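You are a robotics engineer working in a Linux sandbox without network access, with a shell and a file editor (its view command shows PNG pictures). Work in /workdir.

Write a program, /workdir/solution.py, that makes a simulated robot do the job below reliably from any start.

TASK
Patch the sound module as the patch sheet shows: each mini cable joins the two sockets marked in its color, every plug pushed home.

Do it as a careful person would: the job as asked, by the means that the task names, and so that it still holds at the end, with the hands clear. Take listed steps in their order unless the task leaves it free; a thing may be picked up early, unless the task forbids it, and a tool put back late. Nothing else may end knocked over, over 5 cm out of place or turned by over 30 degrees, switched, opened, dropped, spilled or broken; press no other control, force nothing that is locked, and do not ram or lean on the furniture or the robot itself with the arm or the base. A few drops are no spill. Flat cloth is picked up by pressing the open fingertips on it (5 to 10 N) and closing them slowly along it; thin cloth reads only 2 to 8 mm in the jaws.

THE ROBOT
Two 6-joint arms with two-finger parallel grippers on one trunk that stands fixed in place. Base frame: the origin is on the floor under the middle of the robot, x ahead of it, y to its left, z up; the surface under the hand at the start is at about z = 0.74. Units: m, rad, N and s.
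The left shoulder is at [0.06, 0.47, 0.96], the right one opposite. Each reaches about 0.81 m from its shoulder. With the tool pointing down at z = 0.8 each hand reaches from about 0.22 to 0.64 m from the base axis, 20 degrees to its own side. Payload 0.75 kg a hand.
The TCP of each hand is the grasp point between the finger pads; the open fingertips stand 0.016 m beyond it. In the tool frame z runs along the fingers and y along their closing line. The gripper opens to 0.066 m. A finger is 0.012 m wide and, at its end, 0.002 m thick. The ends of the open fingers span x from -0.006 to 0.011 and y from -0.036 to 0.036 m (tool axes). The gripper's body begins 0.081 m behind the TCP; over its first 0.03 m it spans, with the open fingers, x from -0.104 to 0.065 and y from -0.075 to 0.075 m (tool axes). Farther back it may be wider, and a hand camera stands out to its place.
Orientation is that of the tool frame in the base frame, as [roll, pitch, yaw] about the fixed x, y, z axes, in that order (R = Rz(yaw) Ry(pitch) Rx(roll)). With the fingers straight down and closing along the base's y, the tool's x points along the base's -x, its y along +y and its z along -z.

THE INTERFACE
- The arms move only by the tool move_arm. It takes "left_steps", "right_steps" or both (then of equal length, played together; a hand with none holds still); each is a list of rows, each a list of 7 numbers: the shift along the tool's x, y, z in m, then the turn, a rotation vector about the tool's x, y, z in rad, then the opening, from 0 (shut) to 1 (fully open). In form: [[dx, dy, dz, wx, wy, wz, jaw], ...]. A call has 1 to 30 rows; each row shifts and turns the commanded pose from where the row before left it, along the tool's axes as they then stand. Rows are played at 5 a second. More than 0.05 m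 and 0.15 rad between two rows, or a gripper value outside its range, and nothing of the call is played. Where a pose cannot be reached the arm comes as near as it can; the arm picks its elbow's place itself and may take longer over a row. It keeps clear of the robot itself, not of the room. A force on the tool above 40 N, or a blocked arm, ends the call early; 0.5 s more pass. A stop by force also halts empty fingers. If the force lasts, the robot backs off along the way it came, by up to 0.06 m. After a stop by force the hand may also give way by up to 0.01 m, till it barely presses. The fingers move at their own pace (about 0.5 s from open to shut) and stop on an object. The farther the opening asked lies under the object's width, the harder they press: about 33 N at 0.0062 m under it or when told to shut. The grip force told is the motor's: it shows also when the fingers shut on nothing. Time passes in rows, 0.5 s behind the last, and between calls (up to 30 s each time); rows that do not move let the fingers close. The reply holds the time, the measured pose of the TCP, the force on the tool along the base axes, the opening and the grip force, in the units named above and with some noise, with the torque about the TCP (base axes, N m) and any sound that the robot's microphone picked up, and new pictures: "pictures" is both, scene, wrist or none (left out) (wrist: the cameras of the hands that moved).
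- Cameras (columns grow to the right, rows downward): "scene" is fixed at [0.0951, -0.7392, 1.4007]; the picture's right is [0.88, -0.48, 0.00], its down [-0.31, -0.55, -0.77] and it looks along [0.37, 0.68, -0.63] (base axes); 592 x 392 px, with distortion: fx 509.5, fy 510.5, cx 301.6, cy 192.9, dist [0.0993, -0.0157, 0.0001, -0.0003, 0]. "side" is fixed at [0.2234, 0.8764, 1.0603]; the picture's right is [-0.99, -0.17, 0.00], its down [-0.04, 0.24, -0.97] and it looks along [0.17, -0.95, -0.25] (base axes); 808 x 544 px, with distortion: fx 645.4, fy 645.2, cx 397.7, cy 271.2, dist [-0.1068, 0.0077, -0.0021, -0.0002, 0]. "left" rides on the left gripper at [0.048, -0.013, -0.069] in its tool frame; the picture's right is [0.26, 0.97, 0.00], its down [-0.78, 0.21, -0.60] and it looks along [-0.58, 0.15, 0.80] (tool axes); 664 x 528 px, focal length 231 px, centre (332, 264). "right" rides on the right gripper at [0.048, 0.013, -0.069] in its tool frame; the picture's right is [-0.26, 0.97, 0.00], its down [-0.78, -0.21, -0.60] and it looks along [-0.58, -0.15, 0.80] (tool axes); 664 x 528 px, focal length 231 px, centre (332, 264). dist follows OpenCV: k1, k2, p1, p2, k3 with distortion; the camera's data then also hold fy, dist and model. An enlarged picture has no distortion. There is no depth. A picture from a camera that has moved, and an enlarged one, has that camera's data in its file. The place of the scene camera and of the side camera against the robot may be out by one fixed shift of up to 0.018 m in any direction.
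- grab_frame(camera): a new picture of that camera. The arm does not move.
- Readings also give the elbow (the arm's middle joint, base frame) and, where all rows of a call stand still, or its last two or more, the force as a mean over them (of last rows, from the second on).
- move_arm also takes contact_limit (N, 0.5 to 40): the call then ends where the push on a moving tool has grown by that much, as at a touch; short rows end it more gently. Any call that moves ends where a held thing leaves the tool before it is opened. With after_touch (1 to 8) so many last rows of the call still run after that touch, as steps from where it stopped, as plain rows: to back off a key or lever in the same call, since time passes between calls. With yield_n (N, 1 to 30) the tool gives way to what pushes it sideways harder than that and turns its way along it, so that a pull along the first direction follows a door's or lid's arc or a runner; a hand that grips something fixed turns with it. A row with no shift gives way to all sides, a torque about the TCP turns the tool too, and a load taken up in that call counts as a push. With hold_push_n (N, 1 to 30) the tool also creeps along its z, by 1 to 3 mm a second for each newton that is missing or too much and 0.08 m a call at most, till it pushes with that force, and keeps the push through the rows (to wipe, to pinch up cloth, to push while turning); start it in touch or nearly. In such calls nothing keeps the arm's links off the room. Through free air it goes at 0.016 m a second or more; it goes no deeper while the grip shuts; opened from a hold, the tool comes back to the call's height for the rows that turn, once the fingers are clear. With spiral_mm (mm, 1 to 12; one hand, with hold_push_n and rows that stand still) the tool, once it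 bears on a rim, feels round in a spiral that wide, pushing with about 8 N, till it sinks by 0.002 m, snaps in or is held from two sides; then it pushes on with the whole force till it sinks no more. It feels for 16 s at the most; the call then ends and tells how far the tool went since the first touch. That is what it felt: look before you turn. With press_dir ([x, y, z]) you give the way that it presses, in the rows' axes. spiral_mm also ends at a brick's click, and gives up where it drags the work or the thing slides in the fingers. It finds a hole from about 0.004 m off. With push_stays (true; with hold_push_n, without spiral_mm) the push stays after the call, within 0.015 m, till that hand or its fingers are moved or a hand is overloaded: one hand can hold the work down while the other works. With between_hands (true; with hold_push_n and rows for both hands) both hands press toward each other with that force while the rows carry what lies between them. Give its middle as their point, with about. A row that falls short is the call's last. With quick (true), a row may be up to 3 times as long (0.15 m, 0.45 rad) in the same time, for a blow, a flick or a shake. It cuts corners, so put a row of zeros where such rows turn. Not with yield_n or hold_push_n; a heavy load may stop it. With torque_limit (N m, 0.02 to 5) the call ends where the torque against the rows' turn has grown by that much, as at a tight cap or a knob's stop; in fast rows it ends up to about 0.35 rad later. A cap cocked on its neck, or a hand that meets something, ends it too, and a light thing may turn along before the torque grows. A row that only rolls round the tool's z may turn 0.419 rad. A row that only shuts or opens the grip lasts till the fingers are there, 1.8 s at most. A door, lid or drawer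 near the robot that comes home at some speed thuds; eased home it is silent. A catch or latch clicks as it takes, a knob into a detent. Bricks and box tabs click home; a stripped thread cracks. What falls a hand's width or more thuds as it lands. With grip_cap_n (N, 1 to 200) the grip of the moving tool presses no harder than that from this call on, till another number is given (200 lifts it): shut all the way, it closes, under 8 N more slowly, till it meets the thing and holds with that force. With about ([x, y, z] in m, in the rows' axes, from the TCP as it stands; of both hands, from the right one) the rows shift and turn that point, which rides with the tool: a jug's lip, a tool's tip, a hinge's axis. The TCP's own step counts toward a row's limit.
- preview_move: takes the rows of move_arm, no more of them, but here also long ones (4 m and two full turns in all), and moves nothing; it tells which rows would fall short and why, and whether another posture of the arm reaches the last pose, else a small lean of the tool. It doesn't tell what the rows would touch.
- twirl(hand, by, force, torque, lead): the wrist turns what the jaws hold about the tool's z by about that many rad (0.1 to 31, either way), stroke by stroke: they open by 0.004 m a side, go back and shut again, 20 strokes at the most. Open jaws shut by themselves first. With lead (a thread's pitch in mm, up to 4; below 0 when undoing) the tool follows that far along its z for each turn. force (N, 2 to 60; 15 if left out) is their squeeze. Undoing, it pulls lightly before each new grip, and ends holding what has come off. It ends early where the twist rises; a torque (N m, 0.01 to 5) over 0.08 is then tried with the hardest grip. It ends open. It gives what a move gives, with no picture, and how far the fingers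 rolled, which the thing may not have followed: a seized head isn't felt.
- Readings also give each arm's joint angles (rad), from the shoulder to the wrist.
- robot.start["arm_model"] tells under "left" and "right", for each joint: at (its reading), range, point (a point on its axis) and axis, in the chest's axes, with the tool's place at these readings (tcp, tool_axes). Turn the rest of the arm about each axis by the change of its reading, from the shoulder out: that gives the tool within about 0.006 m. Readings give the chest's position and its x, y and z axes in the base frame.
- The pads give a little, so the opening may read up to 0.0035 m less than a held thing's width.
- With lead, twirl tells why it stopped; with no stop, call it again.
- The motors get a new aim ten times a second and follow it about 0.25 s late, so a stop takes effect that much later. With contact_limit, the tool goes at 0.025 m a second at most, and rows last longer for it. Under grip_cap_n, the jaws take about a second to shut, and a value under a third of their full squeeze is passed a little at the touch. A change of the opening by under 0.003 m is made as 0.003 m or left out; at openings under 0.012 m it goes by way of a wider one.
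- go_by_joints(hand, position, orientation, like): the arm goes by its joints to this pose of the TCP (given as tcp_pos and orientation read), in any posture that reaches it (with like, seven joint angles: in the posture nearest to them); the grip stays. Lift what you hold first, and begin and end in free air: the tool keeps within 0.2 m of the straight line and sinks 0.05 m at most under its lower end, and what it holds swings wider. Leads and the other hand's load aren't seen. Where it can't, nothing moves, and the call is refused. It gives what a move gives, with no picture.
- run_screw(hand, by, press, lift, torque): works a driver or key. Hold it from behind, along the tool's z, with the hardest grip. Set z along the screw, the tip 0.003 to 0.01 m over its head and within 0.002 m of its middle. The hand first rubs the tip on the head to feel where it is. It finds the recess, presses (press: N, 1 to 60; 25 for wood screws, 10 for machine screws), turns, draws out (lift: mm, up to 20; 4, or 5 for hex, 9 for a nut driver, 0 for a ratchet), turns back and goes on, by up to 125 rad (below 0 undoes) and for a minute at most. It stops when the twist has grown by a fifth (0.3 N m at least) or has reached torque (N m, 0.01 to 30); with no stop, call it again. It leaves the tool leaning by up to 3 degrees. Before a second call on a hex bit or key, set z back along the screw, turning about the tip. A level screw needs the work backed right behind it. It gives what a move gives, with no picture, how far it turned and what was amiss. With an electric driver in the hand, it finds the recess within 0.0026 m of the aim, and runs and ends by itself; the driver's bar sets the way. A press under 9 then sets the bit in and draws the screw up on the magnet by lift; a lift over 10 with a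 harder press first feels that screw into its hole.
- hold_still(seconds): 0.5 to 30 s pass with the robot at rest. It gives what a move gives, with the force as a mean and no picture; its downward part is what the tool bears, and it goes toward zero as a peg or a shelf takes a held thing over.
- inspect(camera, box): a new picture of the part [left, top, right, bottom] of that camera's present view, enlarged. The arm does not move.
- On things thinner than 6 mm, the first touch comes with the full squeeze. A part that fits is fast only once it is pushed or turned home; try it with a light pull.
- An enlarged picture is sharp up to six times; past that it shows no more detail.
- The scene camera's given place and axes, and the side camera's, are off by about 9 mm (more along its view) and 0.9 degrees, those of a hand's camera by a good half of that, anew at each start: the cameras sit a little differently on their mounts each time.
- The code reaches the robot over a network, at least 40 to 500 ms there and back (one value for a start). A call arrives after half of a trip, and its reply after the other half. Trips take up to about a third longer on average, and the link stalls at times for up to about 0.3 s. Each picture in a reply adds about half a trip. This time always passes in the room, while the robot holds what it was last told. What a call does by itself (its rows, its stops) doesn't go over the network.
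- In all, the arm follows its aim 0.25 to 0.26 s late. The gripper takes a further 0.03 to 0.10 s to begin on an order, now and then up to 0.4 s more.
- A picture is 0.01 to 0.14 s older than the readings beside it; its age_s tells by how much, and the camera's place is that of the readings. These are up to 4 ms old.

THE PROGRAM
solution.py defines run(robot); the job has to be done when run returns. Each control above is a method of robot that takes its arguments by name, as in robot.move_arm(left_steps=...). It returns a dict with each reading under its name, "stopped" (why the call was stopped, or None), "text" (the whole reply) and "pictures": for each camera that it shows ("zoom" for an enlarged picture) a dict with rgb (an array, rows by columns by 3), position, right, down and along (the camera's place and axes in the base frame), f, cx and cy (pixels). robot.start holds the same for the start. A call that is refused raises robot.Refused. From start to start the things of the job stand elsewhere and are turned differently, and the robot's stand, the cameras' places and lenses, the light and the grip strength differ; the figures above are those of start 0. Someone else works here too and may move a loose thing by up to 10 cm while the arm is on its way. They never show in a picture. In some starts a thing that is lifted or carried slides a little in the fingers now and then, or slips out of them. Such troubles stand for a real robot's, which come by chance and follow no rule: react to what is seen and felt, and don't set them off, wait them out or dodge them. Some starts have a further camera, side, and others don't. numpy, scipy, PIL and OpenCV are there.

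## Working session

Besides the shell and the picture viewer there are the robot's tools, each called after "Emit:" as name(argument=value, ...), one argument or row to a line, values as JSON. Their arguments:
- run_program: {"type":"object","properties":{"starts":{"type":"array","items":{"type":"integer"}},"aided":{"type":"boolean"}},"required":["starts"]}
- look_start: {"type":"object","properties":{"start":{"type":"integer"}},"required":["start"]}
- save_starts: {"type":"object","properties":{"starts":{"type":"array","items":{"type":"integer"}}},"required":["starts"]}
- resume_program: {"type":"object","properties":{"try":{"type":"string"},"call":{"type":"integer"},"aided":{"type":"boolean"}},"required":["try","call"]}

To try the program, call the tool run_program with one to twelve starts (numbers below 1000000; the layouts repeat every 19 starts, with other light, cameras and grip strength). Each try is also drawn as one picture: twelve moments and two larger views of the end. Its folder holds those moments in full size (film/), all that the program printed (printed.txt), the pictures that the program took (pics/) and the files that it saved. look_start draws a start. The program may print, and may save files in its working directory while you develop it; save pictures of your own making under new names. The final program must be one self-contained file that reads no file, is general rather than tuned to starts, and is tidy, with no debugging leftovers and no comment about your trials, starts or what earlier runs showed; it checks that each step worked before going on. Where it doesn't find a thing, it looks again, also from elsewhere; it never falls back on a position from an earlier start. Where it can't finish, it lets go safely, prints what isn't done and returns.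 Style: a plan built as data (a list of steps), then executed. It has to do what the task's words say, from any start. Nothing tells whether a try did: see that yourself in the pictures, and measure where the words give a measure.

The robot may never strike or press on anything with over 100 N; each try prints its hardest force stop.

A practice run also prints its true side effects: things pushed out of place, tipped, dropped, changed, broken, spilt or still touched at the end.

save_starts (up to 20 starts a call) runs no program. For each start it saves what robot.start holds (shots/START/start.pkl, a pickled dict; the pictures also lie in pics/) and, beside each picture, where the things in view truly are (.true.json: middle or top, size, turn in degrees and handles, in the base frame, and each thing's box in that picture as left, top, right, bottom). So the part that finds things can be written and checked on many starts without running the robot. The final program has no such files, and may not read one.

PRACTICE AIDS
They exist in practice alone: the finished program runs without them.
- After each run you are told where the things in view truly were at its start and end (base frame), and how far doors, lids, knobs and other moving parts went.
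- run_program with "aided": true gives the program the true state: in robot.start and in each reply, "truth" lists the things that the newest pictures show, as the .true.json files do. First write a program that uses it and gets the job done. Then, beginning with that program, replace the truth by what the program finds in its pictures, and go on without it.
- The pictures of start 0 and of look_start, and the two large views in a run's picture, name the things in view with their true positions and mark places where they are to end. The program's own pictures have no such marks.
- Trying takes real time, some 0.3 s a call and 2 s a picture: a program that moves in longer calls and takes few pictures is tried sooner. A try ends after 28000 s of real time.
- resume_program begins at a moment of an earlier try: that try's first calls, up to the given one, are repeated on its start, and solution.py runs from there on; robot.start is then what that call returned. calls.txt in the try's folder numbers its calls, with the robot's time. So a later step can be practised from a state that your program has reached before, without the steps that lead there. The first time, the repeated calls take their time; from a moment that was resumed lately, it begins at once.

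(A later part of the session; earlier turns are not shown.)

```bash
cd /workdir; cat src/i_hold.py
```

```text
# ------------------------------------------------------------- holding plugs

class Hold:
    """A way to hold a plug.

    angle is that between the fingers and the pin, which leans toward the camera; the fingers
    meet the axis so far back from the pin's tip, and so deep along their own length.
    """

    def __init__(self, angle, back, depth):
        self.angle, self.back = np.asarray(angle), back
        self.point = np.array([FINGER_MIDDLE, 0, FINGER_END - depth])

    def tool(self, plug, closing):
        """Tool poses that hold the plug so, once fingers that close along the given directions have squared it."""
        axis, angle = unit(plug[:3, 2] - (closing @ plug[:3, 2])[..., None] * closing), self.angle[..., None]
        z = axis * np.cos(angle) + np.cross(axis, closing) * np.sin(angle)
        axes = np.stack(np.broadcast_arrays(np.cross(closing, z), closing, z), -1)
        return frame(axes, on_axis(plug, self.back) - axes @ self.point)

    def plug(self):
        """The plug's frame in the tool frame."""
        return plug_frame(self.point, about(Y, self.angle)[:, 2], self.back)


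# Holds for plugging in; the flatter ones reach farther.
INSERTS = [Hold(angle * DEG, 0.030, 0.009) for angle in (48, 51.5, 55)]
# A hold that keeps the fingers clear of a cable that curls behind its plug.
BY_THE_FRONT = Hold(75 * DEG, 0.021, 0.008)
PICK_DEPTH, NARROW, ONE_PLUG = 0.0038, 0.024, (0.006, 0.0115)
CABLE, HANGING_Z, CLOSE = 0.3, 1.0, 0.025
# How far the hand leans to swivel a plug on the table, and how much farther till its housing is just clear of the table.
SWIVEL_TILT, FURTHER_TILT = 43 * DEG, 5 * DEG
PIVOT = np.array([FINGER_MIDDLE, 0, FINGER_END - PICK_DEPTH])
DRAWN_IN = np.array([0.001, 0, -0.002])  # how closing fingers shift a hanging plug
# How far from its expected place a held plug is searched for, in the tool frame: along, across and out of the
# fingers' plane; and how far turned in and out of that plane.
GRIP_RANGES = np.array([0.01, 0.008, 0.002, 0.55, 0.3])
LEEWAY = 1.25  # the misfit that is put up with where gripping anew would cost much


class Grip:
    """What a hand holds: a cable's colour and the plug's frame in the tool frame."""

    def __init__(self, colour, plug):
        self.colour, self.plug = colour, plug
        self.sightings, self.unseen, self.failures = [], 0, 0
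        self.socket = None  # the socket that the pin is in
        self.evaded = []  # for each try that the cable's other plug has evaded, the way that the hand leant

    def note(self, plug, eye):
        """Take in one more sighting from the eye: the median of the last few counts, till the plug is seen to move."""
        if length(unit(near_rim(plug, eye) - eye) - unit(near_rim(self.plug, eye) - eye)) > 0.004:
            self.sightings.clear()
        self.sightings.append(on_axis(plug, np.array([0, BARREL_END])))
        tip, rear = np.median(self.sightings[-5:], 0)
        self.plug = plug_frame(tip, unit(tip - rear))

    def angle(self):
        """The angle between the fingers and the pin."""
        return np.arctan2(self.plug[0, 2], self.plug[2, 2])

    def reach(self):
        """How far back from the pin's tip the fingers meet the plug's axis, and how deep along their own length."""
        back = (self.plug[0, 3] - FINGER_MIDDLE) / max(self.plug[0, 2], 0.1)
        return back, FINGER_END - on_axis(self.plug, back)[2]

    def misfit(self, side):
        """How far the plug is from sitting as it should for entering a socket; up to 1 will do."""
        back, depth = self.reach()
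        return 0.3 * self.failures + max(
            abs(depth - 0.011) / 0.012, abs(back - 0.03) / 0.01, abs(self.angle() / DEG - 48) / 18, abs(self.plug[1, 2]) / 0.3,
            (0.026 - clearance(self.plug, side)) / 0.02, 0.72 * np.sqrt(self.unseen))

    def firm(self, side):
        """Whether the plug can be pushed home as it is held."""
        return self.reach()[1] > 0.005 and clearance(self.plug, side) > PIN + 0.005


def clearance(held, side):
    """How far the whole hand stays behind the tip of a held plug."""
    spheres = hand_spheres(side, 2 * BARREL_RADIUS)
    return ((held[:3, 3] - spheres[:, :3]) @ held[:3, 2] - spheres[:, 3]).min()


def upright(held, point, back, headings):
    """Tool poses, toward the headings, that have a held plug pin down through point, so far back from its tip."""
    axes = aligning(held[:3, 2], -Z)
    axes = about(Z, headings - np.arctan2(axes[1, 2], axes[0, 2])) @ axes
    return frame(axes, point - axes @ on_axis(held, back))


def steeper(pose):
    """A pose for swivelling, with the hand leant as far as it may."""
    return pose @ frame(about(Y, FURTHER_TILT), PIVOT) @ shift(-PIVOT)


def facing(plug):
    """A frame at the plug's middle with x along its pin and z toward the origin, as far as that goes."""
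    middle, x = on_axis(plug, PLUG_MIDDLE), plug[:3, 2]
    y = unit(np.cross(x, middle))
    return frame(np.transpose([x, y, np.cross(x, y)]), middle)


def fit_grip(arm, picture):
    """Measure in a picture how the plug sits in the fingers; tells whether it was seen."""
    grip, tool = arm.grip, inverse(arm.mount)
    along, across = about(Y, grip.angle())[:, [2, 0]].T
    ranges = GRIP_RANGES[:, None] * [along, across, Y, across, Y] @ tool[:3, :3].T
    plug, merit = fit_plug(picture, picture.likeness(grip.colour), tool @ grip.plug, ranges)
    g = arm.mount @ plug; b = (g[0, 3] - FINGER_MIDDLE) / max(g[0, 2], 0.1); print('   grip', round(merit, 2), 'back', round(b * 1e3, 1), 'depth', round((FINGER_END - on_axis(g, b)[2]) * 1e3, 1), np.degrees(np.arctan2(g[:2, 2], g[2, 2])).round(1))  # DEV
    grip.unseen = 0 if merit > 0.72 else grip.unseen + 1
    if not grip.unseen:
        grip.note(arm.mount @ plug, arm.mount[:3, 3])
    return not grip.unseen


def covered(picture, points, colours):
    """For points in the base frame, whether the picture shows one of the colours there."""
    pixels = picture.pixel(carry(inverse(picture.pose), points))
    return picture.shows(pixels) & (np.max([sample(picture.likeness(colour), pixels) for colour in colours], 0) > 0.6)


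class Handling:
    """Picks a cable up and passes its ends between the hands till both hold them fit to plug in."""

    def __init__(self, rig, survey):
        self.rig, self.survey, self.world, self.arms = rig, survey, rig.world, rig.arms

    def glimpse(self, arm, colour, plug, spread, hanging):
        """The plugs that one picture shows around the expected one, the nearest first."""
        middle = on_axis(plug, PLUG_MIDDLE)
        picture = self.rig.look(arm, middle, 2 * spread + 0.06)
        plane, eye = picture.pose @ facing(inverse(picture.pose) @ plug), picture.pose[:3, 3]
        search = LYING_NEAR if not hanging else HANGING_ANYWHERE if spread > 0.04 else HANGING_NEAR
        seen = plugs_in(picture, colour, plane, spread, search)
        seen = [plug for plug in seen if length(np.cross(unit(on_axis(plug, PLUG_MIDDLE) - eye), middle - eye)) < 1.3 * spread]
        return sorted(seen, key=lambda plug: length(on_axis(plug, PLUG_MIDDLE) - middle))

    def sight(self, arm, colour, plug, spreads, hanging=True):
        """The plug that is expected about there, as the hand sees it now; what a wide look finds is looked at closely."""
        for spread in spreads:
            for seen in self.glimpse(arm, colour, plug, spread, hanging)[:2]:
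                closer = self.glimpse(arm, colour, seen, CLOSE, hanging) if spread > 0.05 and hanging else [seen]
                if closer:
                    return closer[0]
            print('   not seen', spread)  # DEV
            self.rig.wait(1)
        raise Trouble(f"the {colour} plug is not where it was expected")

    def note_grip(self, arm, colour, hold):
        """Check that the shut fingers hold one plug, and note it."""
        print('   shut', round(arm.opening, 4), arm.force)  # DEV
        if not ONE_PLUG[0] < arm.opening < ONE_PLUG[1]:
            raise Trouble(f"the {arm.name} hand did not get the {colour} plug alone")
        arm.grip = Grip(colour, hold.plug())

    def shut(self, arm, colour, hold):
        self.rig.set_jaw(arm, 0)
        self.note_grip(arm, colour, hold)

    def see_grip(self, arm):
        return fit_grip(arm, self.rig.look(arm, carry(arm.pose, on_axis(arm.grip.plug, 0.022)), 0.07))

    def let_go(self, arm):
        arm.grip = None
        self.rig.set_jaw(arm, NARROW)

    # ---- picking a cable off the table

    def pick_options(self, picture, colour, plug):
        """For each hand its best way to pick a lying plug, as (cost, arm, plug, hold, pose).

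        No cable should lie under the fingers, nor across the plug, least of all ahead of the fingers.
        """
        rolls, angles, backs = combinations(np.arange(-30, 31, 10) * DEG, np.arange(75, 126, 10) * DEG, np.linspace(0.0215, 0.0305, 4))
        flat = plug_frame(on_axis(plug, PLUG_MIDDLE), level(plug[:3, 2]), PLUG_MIDDLE)
        across = np.cross(Z, flat[:3, 2])
        poses = Hold(angles, backs, PICK_DEPTH).tool(flat, about(flat[:3, 2], rolls) @ -across)
        along, aside = combinations(np.linspace(-0.008, 0.008, 13), np.r_[-0.016:-0.007:0.001, 0.0075:0.017:0.001])
        clutter = covered(picture, on_axis(plug, backs[:, None] + along) + np.outer(aside, across) - 0.003 * Z, COLOURS).mean(1)
        along = np.arange(0.002, 0.07, 0.001)
        crossed = covered(picture, on_axis(plug, along) + 0.004 * Z, set(COLOURS) - {colour})
        burden = (crossed * np.where(along < backs[:, None] + 0.008, 3, 1)).max(1)
        for arm in self.arms:
            joints, margin = arm.solve(poses)
            costs = (3 * (angles - 85 * DEG) ** 2 + 8 * rolls ** 2 + 200 * abs(backs - 0.0245)
                     + 5 * np.tanh(8 * clutter) + burden + length(plug[:3, 3] - arm.shoulder)
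                     + crowding(self.world.gaps(arm, joints, NARROW)[:, 1:] - 0.003, 0.025).sum(1)
                     + cramp(np.minimum(margin, arm.solve(shift(0.06 * Z) @ poses)[1]))
                     + self.rig.whim * self.rig.chance.normal())
            best = costs.argmin()
            print('      option', arm.name, costs[best].round(1), clutter[best].round(2), burden[best]) if costs[best] < 9 else 0  # DEV
            yield costs[best], arm, plug, Hold(angles[best], backs[best], PICK_DEPTH), poses[best]

    def pick(self, colour, handicaps=None):
        """Find a loose plug and pick it up, swivelled in the grip for plugging in; handicaps are costs for each arm."""
        self.world.hanging = None
        for picture, plugs in self.survey.search(colour):
            options = [option for plug in plugs for option in self.pick_options(picture, colour, plug)]
            cost, arm, plug, hold, pose = min(options, key=lambda option: option[0] + (handicaps[option[1]] if handicaps else 0))
            print('   pick', [round(float(o[0]), 2) for o in options], arm.name, plug[:3, 3].round(3), np.degrees(hold.angle).round(), hold.back)  # DEV
            if cost < 17:
                break
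        else:
            raise Trouble(f"no {colour} plug was found within reach")
        other = self.rig.other(arm)
        arm.jaw = NARROW / FULL_OPENING
        self.rig.route({arm: arm.solve(shift(0.05 * Z) @ pose)[0], other: other.home})
        self.touch_down(arm, self.come_over(arm, colour, plug, hold) + 0.002)
        self.rig.set_jaw(arm, 0, grip_cap_n=14)
        if arm.opening > ONE_PLUG[1]:
            self.pass_over_neighbour(arm)
        place = carry(arm.pose, hold.point)
        self.rig.straight(arm, shift(0.01 * Z) @ arm.pose, pace=0.35)
        self.note_grip(arm, colour, hold)
        self.draw_forward(arm, level(plug[:3, 2]))

        def clutter(places):
            around = places[:, None] + 0.004 * np.array(list(itertools.product(range(-3, 4), range(-3, 4), [-1])))
            own = covered(picture, around, [colour]) & (length(places - on_axis(plug, hold.back))[:, None] > 0.015)
            return 3 * np.tanh(8 * (covered(picture, around, set(COLOURS) - {colour}) | own).mean(1))

        self.swivel(arm, self.resting(arm, place, clutter))

    def draw_forward(self, arm, forward):
        """Raise the plug and draw it forward as far as there is room, out from under a cable that may lie across it."""
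        draws = np.linspace(0, 0.05, 6)
        poses = shift(np.outer(draws, forward) + 0.02 * Z) @ arm.pose
        joints, margin = arm.solve(poses)
        slack = CABLE_REACH - self.rig.tether([poses[:, :3, 3]] * 2)
        room = np.min([self.world.gaps(arm, joints)[:, 1:].min(1), margin, slack], 0)
        self.rig.straight(arm, poses[(draws + 5 * np.minimum.accumulate(room).clip(None, 0.02)).argmax()], pace=0.4)

    def come_over(self, arm, colour, plug, hold):
        """By sight, bring the open fingers a little above a lying plug; tells how far they have to sink then."""
        first = plug
        for tries in range(7):
            if abs(plug[2, 2]) < 0.25:
                plug = plug_frame(on_axis(plug, PLUG_MIDDLE), level(plug[:3, 2]), PLUG_MIDDLE)
            plug = self.sight(arm, colour, plug, (CLOSE, 0.045, 0.07), hanging=False)
            if length(level(plug[:3, 2]) - level(first[:3, 2])) > 20 * DEG:
                raise Trouble(f"the {colour} plug has been moved")
            way = on_axis(plug, hold.back) + 0.009 * Z - carry(arm.pose, hold.point)
            misses = way @ level(plug[:3, 2]) / 0.004, way @ arm.pose[:3, 1] / 0.005, way[2] / 0.005
            print('   over', (np.array(misses) * (4, 5, 5)).round(1), plug[:3, 3].round(4), plug[:3, 2].round(2), arm.force)  # DEV
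            if length(np.array(misses)) < max(1, 0.3 * tries + 0.1):
                return 0.009 - way[2]
            way[2] = max(way[2], TABLE_Z + 0.008 - carry(arm.pose, hold.point)[2]) + 0.016 * (length(way[:2]) > 0.01)
            self.rig.straight(arm, shift(way) @ arm.pose, pace=0.45)
        raise Trouble(f"the {arm.name} hand does not get over the {colour} plug")

    def touch_down(self, arm, distance):
        """Lower the fingertips till they rest lightly on the table."""
        z = arm.pose[2, 3]  # DEV
        self.rig.press(arm, shift(np.outer((0.4, 0.8, 1, 1), -distance * Z)) @ arm.pose, (0, 1, 2, -2))
        print('   touch', round((z - arm.pose[2, 3]) * 1e3, 1), arm.pose[2, 3].round(4), arm.force)  # DEV

    def pass_over_neighbour(self, arm):
        """Another cable is caught beside the plug: narrow the fingers above it, so that they come down inside it."""
        low = arm.pose
        print('   neighbour', round(arm.opening, 4))  # DEV
        self.rig.set_jaw(arm, 0.018)
        for _ in range(4):
            if arm.pose[2, 3] < low[2, 3] + 0.0035:
                self.rig.straight(arm, shift(0.0055 * Z) @ low)
        self.rig.set_jaw(arm, 0.0115)
        self.touch_down(arm, arm.pose[2, 3] - low[2, 3] + 0.002)
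        self.rig.set_jaw(arm, 0)

    def resting(self, arm, place, clutter=lambda places: 0):
        """A pose near a place in which the held plug lies on the table and the hand leans over its cable.

        Other places are taken only near the module, where the table surely is.
        """
        grid = np.transpose(combinations(np.arange(-0.13, 0.08, 0.02), np.arange(-0.34, 0.35, 0.02), [0]))
        places = np.vstack([place, self.world.panel[:3, 3] + grid]) * (1, 1, 0) + (TABLE_Z + 0.005) * Z
        costs = (15 * length(places - place) + clutter(places) + 99 * self.world.over_module(places, 0.018)
                 + 80 * (self.rig.tether([places] * 2) + 0.02 - CABLE_REACH).clip(0))
        which, headings = combinations(np.argsort(costs)[:70], np.arange(0, 360, 15) * DEG)
        axes = attitude(headings, SWIVEL_TILT, np.pi)
        poses = frame(axes, places[which] - axes @ PIVOT)
        joints, margins = arm.solve(np.array([poses, retracted(poses, 0.03), steeper(poses)]))
        gaps = self.world.gaps(arm, joints)[..., 1:].min((0, 2))
        costs = (costs[which] + 0.8 * abs(joints[0] - arm.joints)[:, 3:].sum(1) + np.where(gaps > 0.006, 0, np.inf)
                 + 2 * cramp(margins.min(0)))
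        j = self.rig.cheapest(arm, poses, costs, "a free place on the table"); k = length(joints[0] - j).argmin(); print('   resting', (places[which[k]] - place).round(3), round(headings[k] / DEG), round(costs[k], 1), (j - arm.joints).round(1), gaps[k].min().round(3))  # DEV
        return arm.links(self.rig.cheapest(arm, poses, costs, "a free place on the table"))[0]

    def swivel(self, arm, pose):
        """Press the rear of the lightly held plug on the table, so that it turns between the fingers; then grip it hard."""
        self.rig.route({arm: arm.solve(retracted(pose, 0.03))[0]})
        arm.grip.plug = frame(about(Y, 60 * DEG - arm.grip.angle()), PIVOT) @ shift(-PIVOT) @ arm.grip.plug
        for _ in range(3):
            poses = np.vstack([blend(arm.pose, pose, np.array([0.3, 0.6, 0.8, 1])), blend(pose, steeper(pose), np.array([0, 0.4, 0.7, 1, 1]))])
            self.rig.press(arm, poses, (0, 0, 1, 3, 3, 3, 3, 3, 0))
            print('   swivel', (carry(arm.pose, PIVOT)[2] - TABLE_Z).round(4), arm.force)  # DEV
            if self.see_grip(arm) and clearance(arm.grip.plug, arm.side) > 0.012:
                break
            pose = shift(((carry(arm.pose, PIVOT) - carry(pose, PIVOT))[2] - 0.007) * Z) @ pose
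        self.rig.straight(arm, shift(0.03 * Z) @ arm.pose, pace=0.5)
        self.rig.set_jaw(arm, 0, grip_cap_n=200)

    def lift(self, arm):
        """Raise the held end, as nearly straight up as the arm can, till the cable hangs clear.

        The hand first turns its cable's side inward: later, with its fingers level, that turn would wind the cable round them.
        """
        outward = level(arm.pose[:3, 3] - arm.shoulder)
        turns, pitches, reaches = combinations(np.arange(-30, 31, 15) * DEG, np.arange(0, 131, 10) * DEG, np.arange(-0.15, 0.151, 0.03))
        axes = attitude(np.arctan2(outward[1], outward[0]) + turns, pitches, arm.side * 80 * DEG)
        for height in (TABLE_Z + 0.18, HANGING_Z + 0.27):
            if height > arm.pose[2, 3] + 0.04:
                poses = frame(axes, (*arm.pose[:2, 3], height) + np.outer(reaches, outward))
                self.rig.route({arm: self.rig.cheapest(arm, poses, pitches + abs(turns) + 15 * abs(reaches), "up")})

    def pick_up(self, colour):
        """Pick a cable up by one plug, and lift it till the other one hangs free."""
        self.pick(colour)
        self.lift(self.rig.holders()[0])

    # ---- taking the hanging end

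    def middle(self):
        """Where the hands meet: over the module, so that a cable that slips lands within reach."""
        return np.array([np.clip(self.world.panel[0, 3] - 0.07, 0.31, 0.44), 0, HANGING_Z])

    def presenting(self, arm):
        """Joints that hold the cable's end so that its other plug hangs in the middle.

        One finger is above the other, so a pull cannot swivel the plug, and the cable leaves on the robot's side.
        """
        turns, pitches, rolls = combinations(np.arange(20, 101, 10) * DEG, np.arange(50, 101, 10) * DEG, np.arange(60, 106, 15) * DEG)
        axes = attitude(-arm.side * turns, pitches, arm.side * rolls)
        cable_end = self.middle() + (0, 0.02 * arm.side, CABLE + 0.01) + 0.02 * axes @ arm.grip.plug[:3, 2]
        poses = frame(axes, cable_end - axes @ on_axis(arm.grip.plug, PLUG_END))
        costs = 0.5 * abs(turns - 60 * DEG) + abs(pitches - 80 * DEG) + abs(rolls - 90 * DEG)
        return self.rig.cheapest(arm, poses, costs, "the middle", further=lambda joints: 0.5 * abs(joints - arm.joints).max(1))

    def letting_hang(self, arm, hanging):
        """Joints that hold the plug pin down at a place."""
        outward, turns = level(hanging - arm.shoulder), np.arange(-70, 71, 10) * DEG
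        poses = upright(arm.grip.plug, hanging, PLUG_MIDDLE, np.arctan2(outward[1], outward[0]) + turns)
        costs = abs(turns) + 3 * cramp(arm.solve(shift(-0.06 * Z) @ np.array([poses, retracted(poses, 0.07)]))[1].min(0))
        return self.rig.cheapest(arm, poses, costs, "the middle", further=lambda joints: 0.3 * abs(joints - arm.joints).max(1))

    def approach(self, arm, plug, hold, distance, inertia):
        """Joints that stand a distance short of holding a hanging plug, with the hand clear of its cable.

        The cable has to pass on the hand's inner side, or it would catch on the housing once the hands are level.
        """
        other = self.rig.other(arm)
        turns, leans = combinations(np.arange(-70, 71, 10) * DEG, np.arange(-35, 36, 7) * DEG)
        sideways = unit(np.cross(-plug[:3, 2], about(Z, turns) @ level(plug[:3, 3] - arm.shoulder)))
        poses = hold.tool(plug, np.cos(leans)[:, None] * sideways + np.outer(np.sin(leans), plug[:3, 2]))
        body = hand_spheres(arm.side, FULL_OPENING)[:BODY_SPHERES]
        centres = body[:, :3] @ np.swapaxes(poses[:, :3, :3], 1, 2) + poses[:, None, :3, 3]
        rear = on_axis(plug, 0.065)
        cable = np.vstack([np.linspace(rear, end, 20) for end in (self.middle() + CABLE * Z, rear + 0.2 * Z, on_axis(plug, 0.14))])
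        gaps = (length(centres[:, :, None] - cable) - body[:, 3:]).min((1, 2))
        costs = (7 * (1 - gaps / 0.065).clip(0) ** 2 + 3 * leans ** 2 + 0.5 * turns ** 2 + 2 * cramp(arm.solve(poses)[1] / 1.3)
                 + 3 * (arm.side * leans < -0.01) + sum(3 * (1 - length(poses[:, :3, 0] - way) / 0.7).clip(0) for way in other.grip.evaded[-2:]))

        def further(joints):
            near = arm.solve(retracted(arm.links(joints)[0], -distance))[0]
            gaps = gap_between((arm, other), (np.array([joints, near]), other.joints)).min(0)
            return inertia * abs(joints - arm.joints).max(1) + 5 * crowding(gaps, 0.05)

        j = self.rig.cheapest(arm, retracted(poses, distance), costs, "the hanging plug", further=further); k = abs(arm.solve(retracted(poses, distance))[0] - j).sum(1).argmin(); print('   approach', round(turns[k] / DEG), round(leans[k] / DEG), round(gaps[k], 3), j.round(2), plug[:3, 3].round(3), plug[:3, 2].round(2)); return j  # DEV
        return self.rig.cheapest(arm, retracted(poses, distance), costs, "the hanging plug", further=further)

    def come_round(self, arm, colour, plug, hold):
        """By sight, bring the open fingers round a hanging plug."""
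        first, dodges = plug, 0
        for tries in range(8):
            before, plug = plug, self.sight(arm, colour, plug, (CLOSE, 0.045, 0.08))
            dodges += tries > 1 and length(on_axis(plug, hold.back) - on_axis(before, hold.back)) > 0.011
            if dodges > 1 or length(plug[:3, 2] - first[:3, 2]) > 30 * DEG:
                raise Trouble(f"the {arm.name} hand pushes the {colour} plug away")
            offset = carry(inverse(arm.pose), on_axis(plug, hold.back)) + DRAWN_IN - hold.point
            pose = hold.tool(plug, arm.pose[:3, 1]) @ shift(DRAWN_IN)
            turn = length(rotation_vector(inverse(arm.pose) @ pose)) if tries < 4 else 0
            misses = offset @ about(Y, hold.angle) / (0.003, 0.007, 0.0035)
            print('   home', (offset @ about(Y, hold.angle) * 1e3).round(1), round(turn / DEG, 1), plug[:3, 2].round(2), arm.force)  # DEV
            if max(length(misses), turn / (4 * DEG)) < max(1, 0.3 * tries + 0.1):
                return
            if turn < 2.5 * DEG:
                pose = arm.pose @ shift(offset)
            if length(offset) > 0.04 or abs(offset[1]) > arm.opening / 2 - 0.012:
                pose = retracted(pose, 0.022)
            self.rig.straight(arm, pose, pace=0.45)
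        raise Trouble(f"the {arm.name} hand does not get round the {colour} plug")

    def let_hang(self, taker, holder):
        """Bring the taker's end down and let it hang; tells where its plug then is."""
        self.spread()
        self.rig.route({holder: self.presenting(holder), taker: self.letting_hang(taker, self.middle() + (0, 0.02 * holder.side, 0.03))})
        plug = shift(-0.02 * Z) @ taker.pose @ taker.grip.plug
        taker.grip, holder.grip.evaded = None, []
        self.rig.set_jaw(taker, FULL_OPENING)
        self.rig.straight(taker, retracted(taker.pose, 0.08))
        return self.sight(taker, holder.grip.colour, plug_frame(on_axis(plug, PLUG_MIDDLE), -Z, PLUG_MIDDLE), (0.06, 0.12))

    def find_hanging(self, taker, holder, hold):
        """Hold the cable up in the middle and find its free plug; a curled cable hangs less far down."""
        taker.jaw = 1.0
        for rise, distance in ((0, 0.14), (0.09, 0.17), (0, 0.22)):
            plug = plug_frame(self.middle() + rise * Z, -Z, PLUG_MIDDLE)
            goals = {} if rise or distance > 0.2 else {holder: self.presenting(holder)}
            self.rig.route({**goals, taker: self.approach(taker, plug, hold, distance, 0 if goals else 0.4)}, floor=HANGING_Z + 0.22)
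            self.rig.wait(1.5)
            with contextlib.suppress(Trouble):
                return self.sight(taker, holder.grip.colour, plug, (0.08, 0.14))
            self.rig.check_grips()
        raise Trouble("the cable's free plug was not seen")

    def take_hanging(self, taker, hold):
        """Let the cable hang from the other hand, and take its free end."""
        holder = self.rig.other(taker)
        grip, top = holder.grip, self.middle() + CABLE * Z
        if len(grip.evaded) % 3 == 2 and not taker.grip:
            hold = BY_THE_FRONT
        self.world.hanging = box_along(self.middle(), top, 0.02)
        plug = self.let_hang(taker, holder) if taker.grip else self.find_hanging(taker, holder, hold)
        self.world.hanging = box_along(plug[:3, 3], top, 0.015)
        self.rig.route({taker: self.approach(taker, plug, hold, 0.08, 0.4)})
        grip.evaded.append(taker.pose[:3, 0])
        self.come_round(taker, grip.colour, plug, hold)
        self.shut(taker, grip.colour, hold)
        grip.evaded, self.world.hanging = [], None
        self.rig.straight(taker, shift(0.04 * Z + 0.03 * level(taker.shoulder - taker.pose[:3, 3])) @ taker.pose)
        self.see_grip(taker)

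    def spread(self):
        """Hold both ends side by side, with their pins down."""
        goals, turns = {}, np.arange(10, 81, 10) * DEG
        for arm in self.arms:
            held = arm.grip.plug if arm.grip.misfit(arm.side) < LEEWAY else INSERTS[0].plug()
            poses = upright(held, self.middle() + (0, 0.1 * arm.side, 0.08), PLUG_MIDDLE, -arm.side * turns)
            goals[arm] = self.rig.cheapest(arm, poses, abs(turns - 45 * DEG), "the middle")
        self.rig.route(goals)

    def put_down(self):
        """Lay a held cable on the table: beside the module, or in front of it once its other end is plugged in."""
        if len(self.rig.holders()) == 2 and not any(arm.grip.socket for arm in self.arms):
            with contextlib.suppress(Trouble):
                self.spread()
        for arm in sorted(self.rig.holders(), key=lambda arm: arm.pose[2, 3]):
            colour, other = arm.grip.colour, self.rig.other(arm)
            if not (arm.grip.socket or other.grip):
                place = arm.pose[:3, 3] * (1, 1, 0) + TABLE_Z * Z
                if colour not in self.world.entered.values():
                    # The free plug lands far back, and the cable is laid from there toward the robot.
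                    far, place = (self.world.panel[:3, 3] + (x, 0.29 * arm.side, TABLE_Z - PANEL_Z) for x in (0.08, -0.07))
                    self.lift(arm)
                    self.rig.route({arm: self.survey.view(arm, far, 0.36), other: other.home})
                with contextlib.suppress(Trouble):
                    pose = self.resting(arm, place)
                    self.rig.route({arm: arm.solve(retracted(pose, 0.03))[0], other: other.home})
                    self.rig.straight(arm, retracted(pose, 0.01), pace=0.4)
            self.rig.dropped[colour] = arm.pose[:3, 3]
            self.let_go(arm)
            self.rig.withdraw(arm, 0.06)
```

```bash
cd /workdir; cat src/a_geometry.py src/b_arm.py src/c_picture.py src/f_world.py
```

```text
import collections
import contextlib
import functools
import itertools
import re

import cv2
import numpy as np
from scipy.spatial.transform import Rotation

HANDS = ("left", "right")
OTHER = {"left": "right", "right": "left"}
SIDE = {"left": 1, "right": -1}
X, Y, Z = np.eye(3)
DEG = np.pi / 180


class Trouble(Exception):
    """A step did not have its effect."""


class HeldUp(Trouble):
    """Something kept an arm from its goal."""


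# ------------------------------------------------------------------ geometry

def length(v):
    return np.linalg.norm(v, axis=-1)


def unit(v):
    return v / np.maximum(length(v), 1e-12)[..., None]


def frame(rotation=np.eye(3), position=(0, 0, 0)):
    """A 4 x 4 pose, or a stack of them."""
    stack = np.broadcast_shapes(np.shape(rotation)[:-2], np.shape(position)[:-1])
    pose = np.zeros(stack + (4, 4))
    pose[..., :3, :3], pose[..., :3, 3], pose[..., 3, 3] = rotation, position, 1
    return pose


def shift(vector):
    return frame(position=vector)


def inverse(pose):
    return np.linalg.inv(pose)


def carry(pose, points):
    """Points given in a frame, expressed in that frame's parent."""
    return np.asarray(points) @ pose[:3, :3].T + pose[:3, 3]


def rotation(vector):
    vector = np.asarray(vector, float)
    matrices = Rotation.from_rotvec(vector.reshape(-1, 3)).as_matrix()
    return matrices.reshape(vector.shape + (3,))


def about(axis, angle):
    return rotation(np.multiply.outer(angle, axis))


def rotation_vector(pose):
    return Rotation.from_matrix(pose[..., :3, :3]).as_rotvec()


def aligning(a, b):
    """The smallest rotation that takes direction a to direction b."""
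    normal = np.cross(a, b) + 1e-9 * X
    return rotation(unit(normal) * np.arctan2(length(normal), np.dot(a, b)))


def blend(a, b, parts):
    """Poses at the given parts of the straight way from pose a to pose b."""
    turn = np.multiply.outer(parts, rotation_vector(inverse(a) @ b))
    way = np.multiply.outer(parts, b[:3, 3] - a[:3, 3])
    return frame(a[:3, :3] @ rotation(turn), a[:3, 3] + way)


def attitude(heading, pitch, roll=0.0):
    """Tool axes: fingers raised from straight down by pitch, toward heading."""
    return about(Z, heading) @ about(Y, np.pi - pitch) @ about(Z, roll)


def combinations(*choices):
    """One flat array for each list of choices, covering all their combinations."""
    return [grid.ravel() for grid in np.meshgrid(*choices, indexing="ij")]


def retracted(pose, distance):
    return pose @ shift(-distance * Z)


def level(direction):
    return unit(direction * (1, 1, 0))


# ---------------------------------------------------------------------- arms

UPPER_ARM, FOREARM, HAND = np.hypot(0.3, 0.06), 0.3, 0.2
ELBOW_OFFSET = np.arctan2(0.06, 0.3)
# Working ranges: the elbow and the wrist stay bent, away from their singularities.
JOINT_LOW = np.array([-2.6, -1.5, ELBOW_OFFSET + 0.3, -2.95, 0.25, -2.95])
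JOINT_HIGH = np.array([2.6, 1.17, 2.9, 2.95, 2.1, 2.95])
# How far friction lets each joint rest behind its command, and how that grows with each metre of reach.
JOINT_PLAY = np.array([0.0025, 0.0085, 0.0075, 0.003, 0.004, 0.003])
LOAD_PLAY = np.array([0, 0.023, 0, 0, 0, 0])
JOINT_STIFFNESS = np.array([160, 215, 440, 52, 110, 50])
SHOULDER, WRIST = np.array([0, 1, 0, 0, 0, 0]), np.array([0, 0, 0, 1, 1, 1])
FULL_OPENING = 0.066
FINGER_END, FINGER_MIDDLE = 0.016, 0.0045
BODY_SPHERES = 10


def hand_spheres(side, opening):
    """Spheres (x, y, z, radius) that cover a hand, in its tool frame: first its body, then its fingers."""
    spheres = [(0, 0, -0.14, 0.04), (0, 0, -0.19, 0.036),
               (0.054, -0.014 * side, -0.078, 0.016), (0.036, -0.013 * side, -0.092, 0.012),
               (-0.087, 0, -0.116, 0.026), (-0.05, 0, -0.118, 0.022)]
    spheres += [(0, y, -0.103, 0.027) for y in (-0.052, -0.018, 0.018, 0.052)]
    for z, radius in ((0.012, 0.004), (0.002, 0.007), (-0.012, 0.011), (-0.032, 0.017), (-0.058, 0.023)):
        aside = opening / 2 + 0.7 * radius - 0.002
        spheres += [(FINGER_MIDDLE, sign * aside, z, radius) for sign in (-1, 1)]
    return np.array(spheres)


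class Arm:
    """One arm's kinematics and its latest readings."""

    def __init__(self, name, start):
        self.name, self.side = name, SIDE[name]
        self.shoulder = np.array(start["chest position"]) + (0.06, 0.47 * self.side, 0)
        self.lead, self.looseness = np.zeros(6), np.ones(6)
        self.jaw = 1.0
        self.grip = None
        self.read(start)
        self.lens = Picture(start["pictures"][name])
        self.mount = inverse(self.pose) @ self.lens.pose
        self.home = self.solve(frame(attitude(-0.5 * self.side, 25 * DEG), (0.3, 0.24 * self.side, 1.1)))[0]

    def read(self, reply):
        turn = Rotation.from_euler("xyz", reply[self.name + "_orientation"])
        self.pose = frame(turn.as_matrix(), reply[self.name + "_tcp_pos"])
        self.joints = self.solve(self.pose)[0]
        self.opening = reply[self.name + "_opening"]
        self.force = np.array(reply[self.name + "_wrist_force"])  # DEV

    def links(self, joints):
        """The tool's pose and the elbow's place for joint angles."""
        q = np.moveaxis(joints, -1, 0)
        waist = about(Z, q[0])
        upper, fore = waist @ about(Y, q[1] + ELBOW_OFFSET), waist @ about(Y, q[1] + q[2])
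        tool = fore @ about(Z, q[3]) @ about(Y, q[4]) @ about(Z, q[5])
        elbow = self.shoulder + UPPER_ARM * upper[..., 2]
        return frame(tool, elbow + FOREARM * fore[..., 2] + HAND * tool[..., 2]), elbow

    def solve(self, pose):
        """Joint angles for a tool pose, and their least margin (negative: out of reach)."""
        wrist = pose[..., :3, 3] - HAND * pose[..., :3, 2] - self.shoulder
        cosine = (length(wrist) ** 2 - UPPER_ARM ** 2 - FOREARM ** 2) / (2 * UPPER_ARM * FOREARM)
        bend = np.arccos(np.clip(cosine, -1, 1))
        waist = np.arctan2(wrist[..., 1], wrist[..., 0])
        lean = (np.arctan2(length(wrist[..., :2]), wrist[..., 2])
                - np.arctan2(FOREARM * np.sin(bend), UPPER_ARM + FOREARM * np.cos(bend)))
        w = about(Y, -lean - bend) @ about(Z, -waist) @ pose[..., :3, :3]
        joints = np.stack([waist, lean - ELBOW_OFFSET, bend + ELBOW_OFFSET,
                           np.arctan2(w[..., 1, 2], w[..., 0, 2]),
                           np.arccos(np.clip(w[..., 2, 2], -1, 1)),
                           np.arctan2(w[..., 2, 1], -w[..., 2, 0])], -1)
        return joints, np.minimum(joints - JOINT_LOW, JOINT_HIGH - joints).min(-1)

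    def spheres(self, joints, opening=None):
        """Centres and radii of spheres that cover the hand and the arm."""
        pose, elbow = self.links(joints)
        hand = hand_spheres(self.side, self.opening if opening is None else opening)
        centres = hand[:, :3] @ np.swapaxes(pose[..., :3, :3], -1, -2) + pose[..., None, :3, 3]
        wrist = pose[..., :3, 3] - HAND * pose[..., :3, 2]
        arm = [wrist + (elbow - wrist) * part for part in (0.2, 0.4, 0.6, 0.8, 1)]
        return np.concatenate([centres, np.stack(arm, -2)], -2), np.r_[hand[:, 3], [0.04] * len(arm)]

    def play(self, joints):
        reach = UPPER_ARM * np.sin(joints[1] + ELBOW_OFFSET) + FOREARM * np.sin(joints[1] + joints[2])
        return (JOINT_PLAY + LOAD_PLAY * reach) * self.looseness

    def aims(self, track):
        """Joint commands for a track, from the present one on: each joint is led by its play."""
        aims, lead = [self.joints + self.lead], self.lead
        for before, joints in zip([self.joints, *track], track):
            lead = np.clip(lead + 10 * (joints - before), -self.play(joints), self.play(joints))
            aims.append(joints + lead)
        return np.array(aims)

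    def follow(self, before, aims):
        """Tell from where a free move has ended how far each joint's command now leads it."""
        errors, play, joints = np.linspace(-0.05, 0.05, 101)[:, None], self.play(self.joints), before
        moved, leads = self.joints - before, (aims[0] - before, aims[-1] - self.joints)
        if 0.004 < abs(moved[1]) < 0.3 and leads[0][1] * np.sign(moved[1]) < -0.8 * play[1] and leads[1][1] * moved[1] > 0:
            # The shoulder has turned back, which shows how much play it has.
            ratio = abs(leads[1] - leads[0])[1] / (2 * play[1])
            self.looseness[1] = np.clip(self.looseness[1] * np.clip(ratio, 0.7, 1.3) ** 0.3, 0.7, 1.2)
        for aim in aims:
            joints = np.clip(joints, aim + errors - play, aim + errors + play)
        best = ((abs(joints - self.joints) - 0.002).clip(0) + 0.3 * abs(errors)).argmin(0)
        self.lead = aims[-1] + errors[best, 0] - self.joints

    def slopes(self, point):
        """How a point of the tool, given in its frame, moves with each joint: one row a joint."""
        places = self.links(self.joints + 1e-6 * np.eye(7, 6))[0][:, :3] @ (*point, 1)
        return (places[:6] - places[6]) / 1e-6

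    def give(self, force):
        """How far the joints give way when the tool exerts a force."""
        return self.slopes((0, 0, 0)) @ force / JOINT_STIFFNESS

    def steps(self, track):
        """Shifts and turns, in the tool's axes, from each pose of a joint track to the next."""
        poses = self.links(track)[0]
        steps = inverse(poses[:-1]) @ poses[1:]
        return np.c_[steps[:, :3, 3], rotation_vector(steps)]


# ------------------------------------------------------------------ pictures

# Colours as (log red/green, log blue/green).
COLOURS = {"green": (-0.29, -0.42), "yellow": (0.28, -1.12), "red": (1.0, -0.26),
           "purple": (0.38, 0.35), "blue": (-0.15, 0.19), "orange": (0.7, -0.9)}
BACKGROUND = [(0.04, -0.05), (0.12, -0.22), (0.26, -0.48), (0.38, -0.62), (0.47, -0.5), (0.3, -0.25), (0, -0.25)]


def sample(image, pixels):
    """The image's values at pixel positions of any array shape."""
    shape = pixels.shape[:-1]
    grid = np.clip(pixels, -1e4, 1e4).astype(np.float32).reshape(-1, shape[-1], 2)
    values = cv2.remap(image, grid[..., 0], grid[..., 1], cv2.INTER_LINEAR, borderMode=cv2.BORDER_REPLICATE)
    return values.reshape(shape + image.shape[2:])


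def blur(image, sigma):
    return cv2.GaussianBlur(image.astype(np.float32), (0, 0), sigma)


def peaks(scores, offsets):
    """For each row of scores: the offset of its peak, between samples, and the peak's height."""
    k = np.clip(scores.argmax(1), 1, len(offsets) - 2)
    before, top, after = (scores[np.arange(len(k)), k + i] for i in (-1, 0, 1))
    part = np.clip(0.5 * (before - after) / np.minimum(before - 2 * top + after, -1e-9), -1, 1)
    return offsets[k] + part * (offsets[1] - offsets[0]), top


def colour_tables():
    """For each colour, a table from chroma (50 cells a unit, 0 in the middle) to likeness, 0 to 1."""
    chroma = np.stack(np.meshgrid(*[np.arange(-100, 101) / 50] * 2), -1)[:, :, None]
    gaps = {name: length(chroma - np.outer((0.8, 1, 1.2), colour)).min(2) for name, colour in COLOURS.items()}
    background = length(chroma - BACKGROUND).min(2)
    rivals = {name: np.min([background] + [gaps[other] for other in gaps if other != name], 0) for name in gaps}
    return {name: np.clip(0.5 + 1.1 * (rivals[name] - gaps[name]) / (rivals[name] + gaps[name]), 0, 1).astype(np.float32)
            for name in gaps}


COLOUR_TABLES = colour_tables()


class Picture:
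    """A hand camera's picture, with its pinhole model and its pose in the base frame."""

    def __init__(self, data):
        self.rgb, self.focus = data["rgb"], data["f"]
        self.centre = np.array([data["cx"], data["cy"]]) - 0.5
        self.size = np.array(self.rgb.shape[1::-1])
        axes = Rotation.from_matrix(np.transpose([data["right"], data["down"], data["along"]]))
        self.pose = frame(axes.as_matrix(), data["position"])
        self.smooth = blur(self.rgb, 0.8) + 12
        self.level = 0.5 * (self.smooth.min(2) + self.smooth.mean(2))
        self.hidden = np.zeros(self.level.shape, np.uint8)

    def pixel(self, points):
        return points[..., :2] / np.maximum(points[..., 2:], 1e-4) * self.focus + self.centre

    def ray(self, pixels):
        slope = (pixels - self.centre) / self.focus
        return unit(np.concatenate([slope, np.ones_like(slope[..., :1])], -1))

    def slope(self, points, across):
        """How far points move across the picture, in given directions, per metre of their shift."""
        depth = points[:, 2:]
        return np.c_[across, -(across * points[:, :2]).sum(1, keepdims=True) / depth] * self.focus / depth

    def shows(self, pixels, border=1):
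        return ((pixels >= border) & (pixels <= self.size - 1 - border)).all(-1)

    def hide(self, corners):
        """Mark what lies behind the hull of these points as hidden."""
        cv2.fillConvexPoly(self.hidden, cv2.convexHull(self.pixel(corners).round().astype(np.int32)), 1)

    def clear(self, pixels):
        return sample(self.hidden, pixels) == 0

    def likeness(self, colour):
        """How much each pixel looks like this colour, from 0 to 1."""
        chroma = np.log(self.smooth[..., ::2] / self.smooth[..., 1:2])
        return sample(COLOUR_TABLES[colour], 100 + 50 * chroma)



# ------------------------------------------------------------------ obstacles

# The robot's deck and the arms' bases, as poses and half sizes.
BODY = [(shift((0, 0, 0.735)), (0.17, 0.65, 0.1))] + [(shift((0.06, y, 0.92)), (0.08, 0.08, 0.09)) for y in (-0.47, 0.47)]
MODULE_MIDDLE, MODULE_HALF = np.array([(-0.009, 0, -0.025), (0.092, 0.166, 0.025)])


class World:
    """What is known of the room: boxes for the arms to keep clear of."""

    def __init__(self):
        self.panel = self.sheet = None
        self.wiring = {}  # for each colour, the two sockets that it is to join
        self.entered = {}  # for each socket that has a pin in it, the plug's colour
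        self.seated = set()  # the sockets whose plugs are pushed home
        self.hanging = None  # a box round the cable that hangs from a hand, while the other one is after it

    def place_panel(self, sightings):
        turn = np.mean([rotation_vector(panel)[2] for panel in sightings])
        self.panel = frame(about(Z, turn), [*np.mean(sightings, 0)[:2, 3], PANEL_Z])

    def forget(self, socket):
        """Note that a socket is empty again."""
        del self.entered[socket]
        self.seated.discard(socket)

    def socket(self, socket):
        return carry(self.panel, PANEL.dot(socket))

    def over_module(self, places, margin):
        return (abs(carry(inverse(self.panel), places)[..., :2] - MODULE_MIDDLE[:2]) < MODULE_HALF[:2] + margin).all(-1)

    def plug_box(self, socket):
        return frame(self.panel[:3, :3], self.socket(socket) + 0.024 * Z), (0.005, 0.005, 0.024)

    def boxes(self, standing=None):
        """Poses and half sizes: the table, the robot's body, the module, its plugs and the sheet."""
        boxes = [(shift((0.7, 0, TABLE_Z - 0.1)), (0.6, 1.5, 0.1))] + BODY
        if self.panel is not None:
            boxes += [(self.panel @ shift(MODULE_MIDDLE), MODULE_HALF),
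                      (self.panel @ shift((0.052, 0.048, 0.009)), (0.011, 0.083, 0.009))]
            boxes += [self.plug_box(socket) for socket in (self.entered if standing is None else standing)]
        if self.sheet is not None:
            half = (SHEET_TOP - SHEET_FOOT) / 2
            boxes.append((self.sheet @ shift((SHEET_FOOT + half, 0, -0.1)), (half + 0.01, SHEET_SIDE + 0.015, 0.11)))
        return boxes

    def gaps(self, arm, joints, opening=None, boxes=None):
        """For each posture, the arm's gap to each box (last axis); negative where they overlap."""
        centres, radii = arm.spheres(joints, opening)
        gaps = []
        for pose, half in boxes or self.boxes():
            beyond = abs((centres - pose[:3, 3]) @ pose[:3, :3]) - half
            gaps.append((length(beyond.clip(0)) + beyond.max(-1).clip(None, 0) - radii).min(-1))
        return np.stack(gaps, -1)


def box_along(a, b, radius):
    return frame(aligning(Z, unit(b - a)), (a + b) / 2), (radius, radius, length(b - a) / 2)


def crowding(gaps, room):
    """A cost that grows as gaps fall below room, and steeply where things overlap."""
    return (1 - gaps / room).clip(0) ** 2 + 300 * (-0.003 - gaps).clip(0)


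def gap_between(arms, postures):
    """The least gap between the two arms, for each pair of postures."""
    (a, a_radii), (b, b_radii) = (arm.spheres(joints) for arm, joints in zip(arms, postures))
    return (length(a[..., :, None, :] - b[..., None, :, :]) - a_radii[:, None] - b_radii).min((-1, -2))


def shortfall(gaps, wanted):
    """How far gaps along a way fall below what is wanted, or below what its two ends have."""
    return max(0, (np.minimum(wanted, np.minimum(gaps[0], gaps[-1])) - gaps).max())
```

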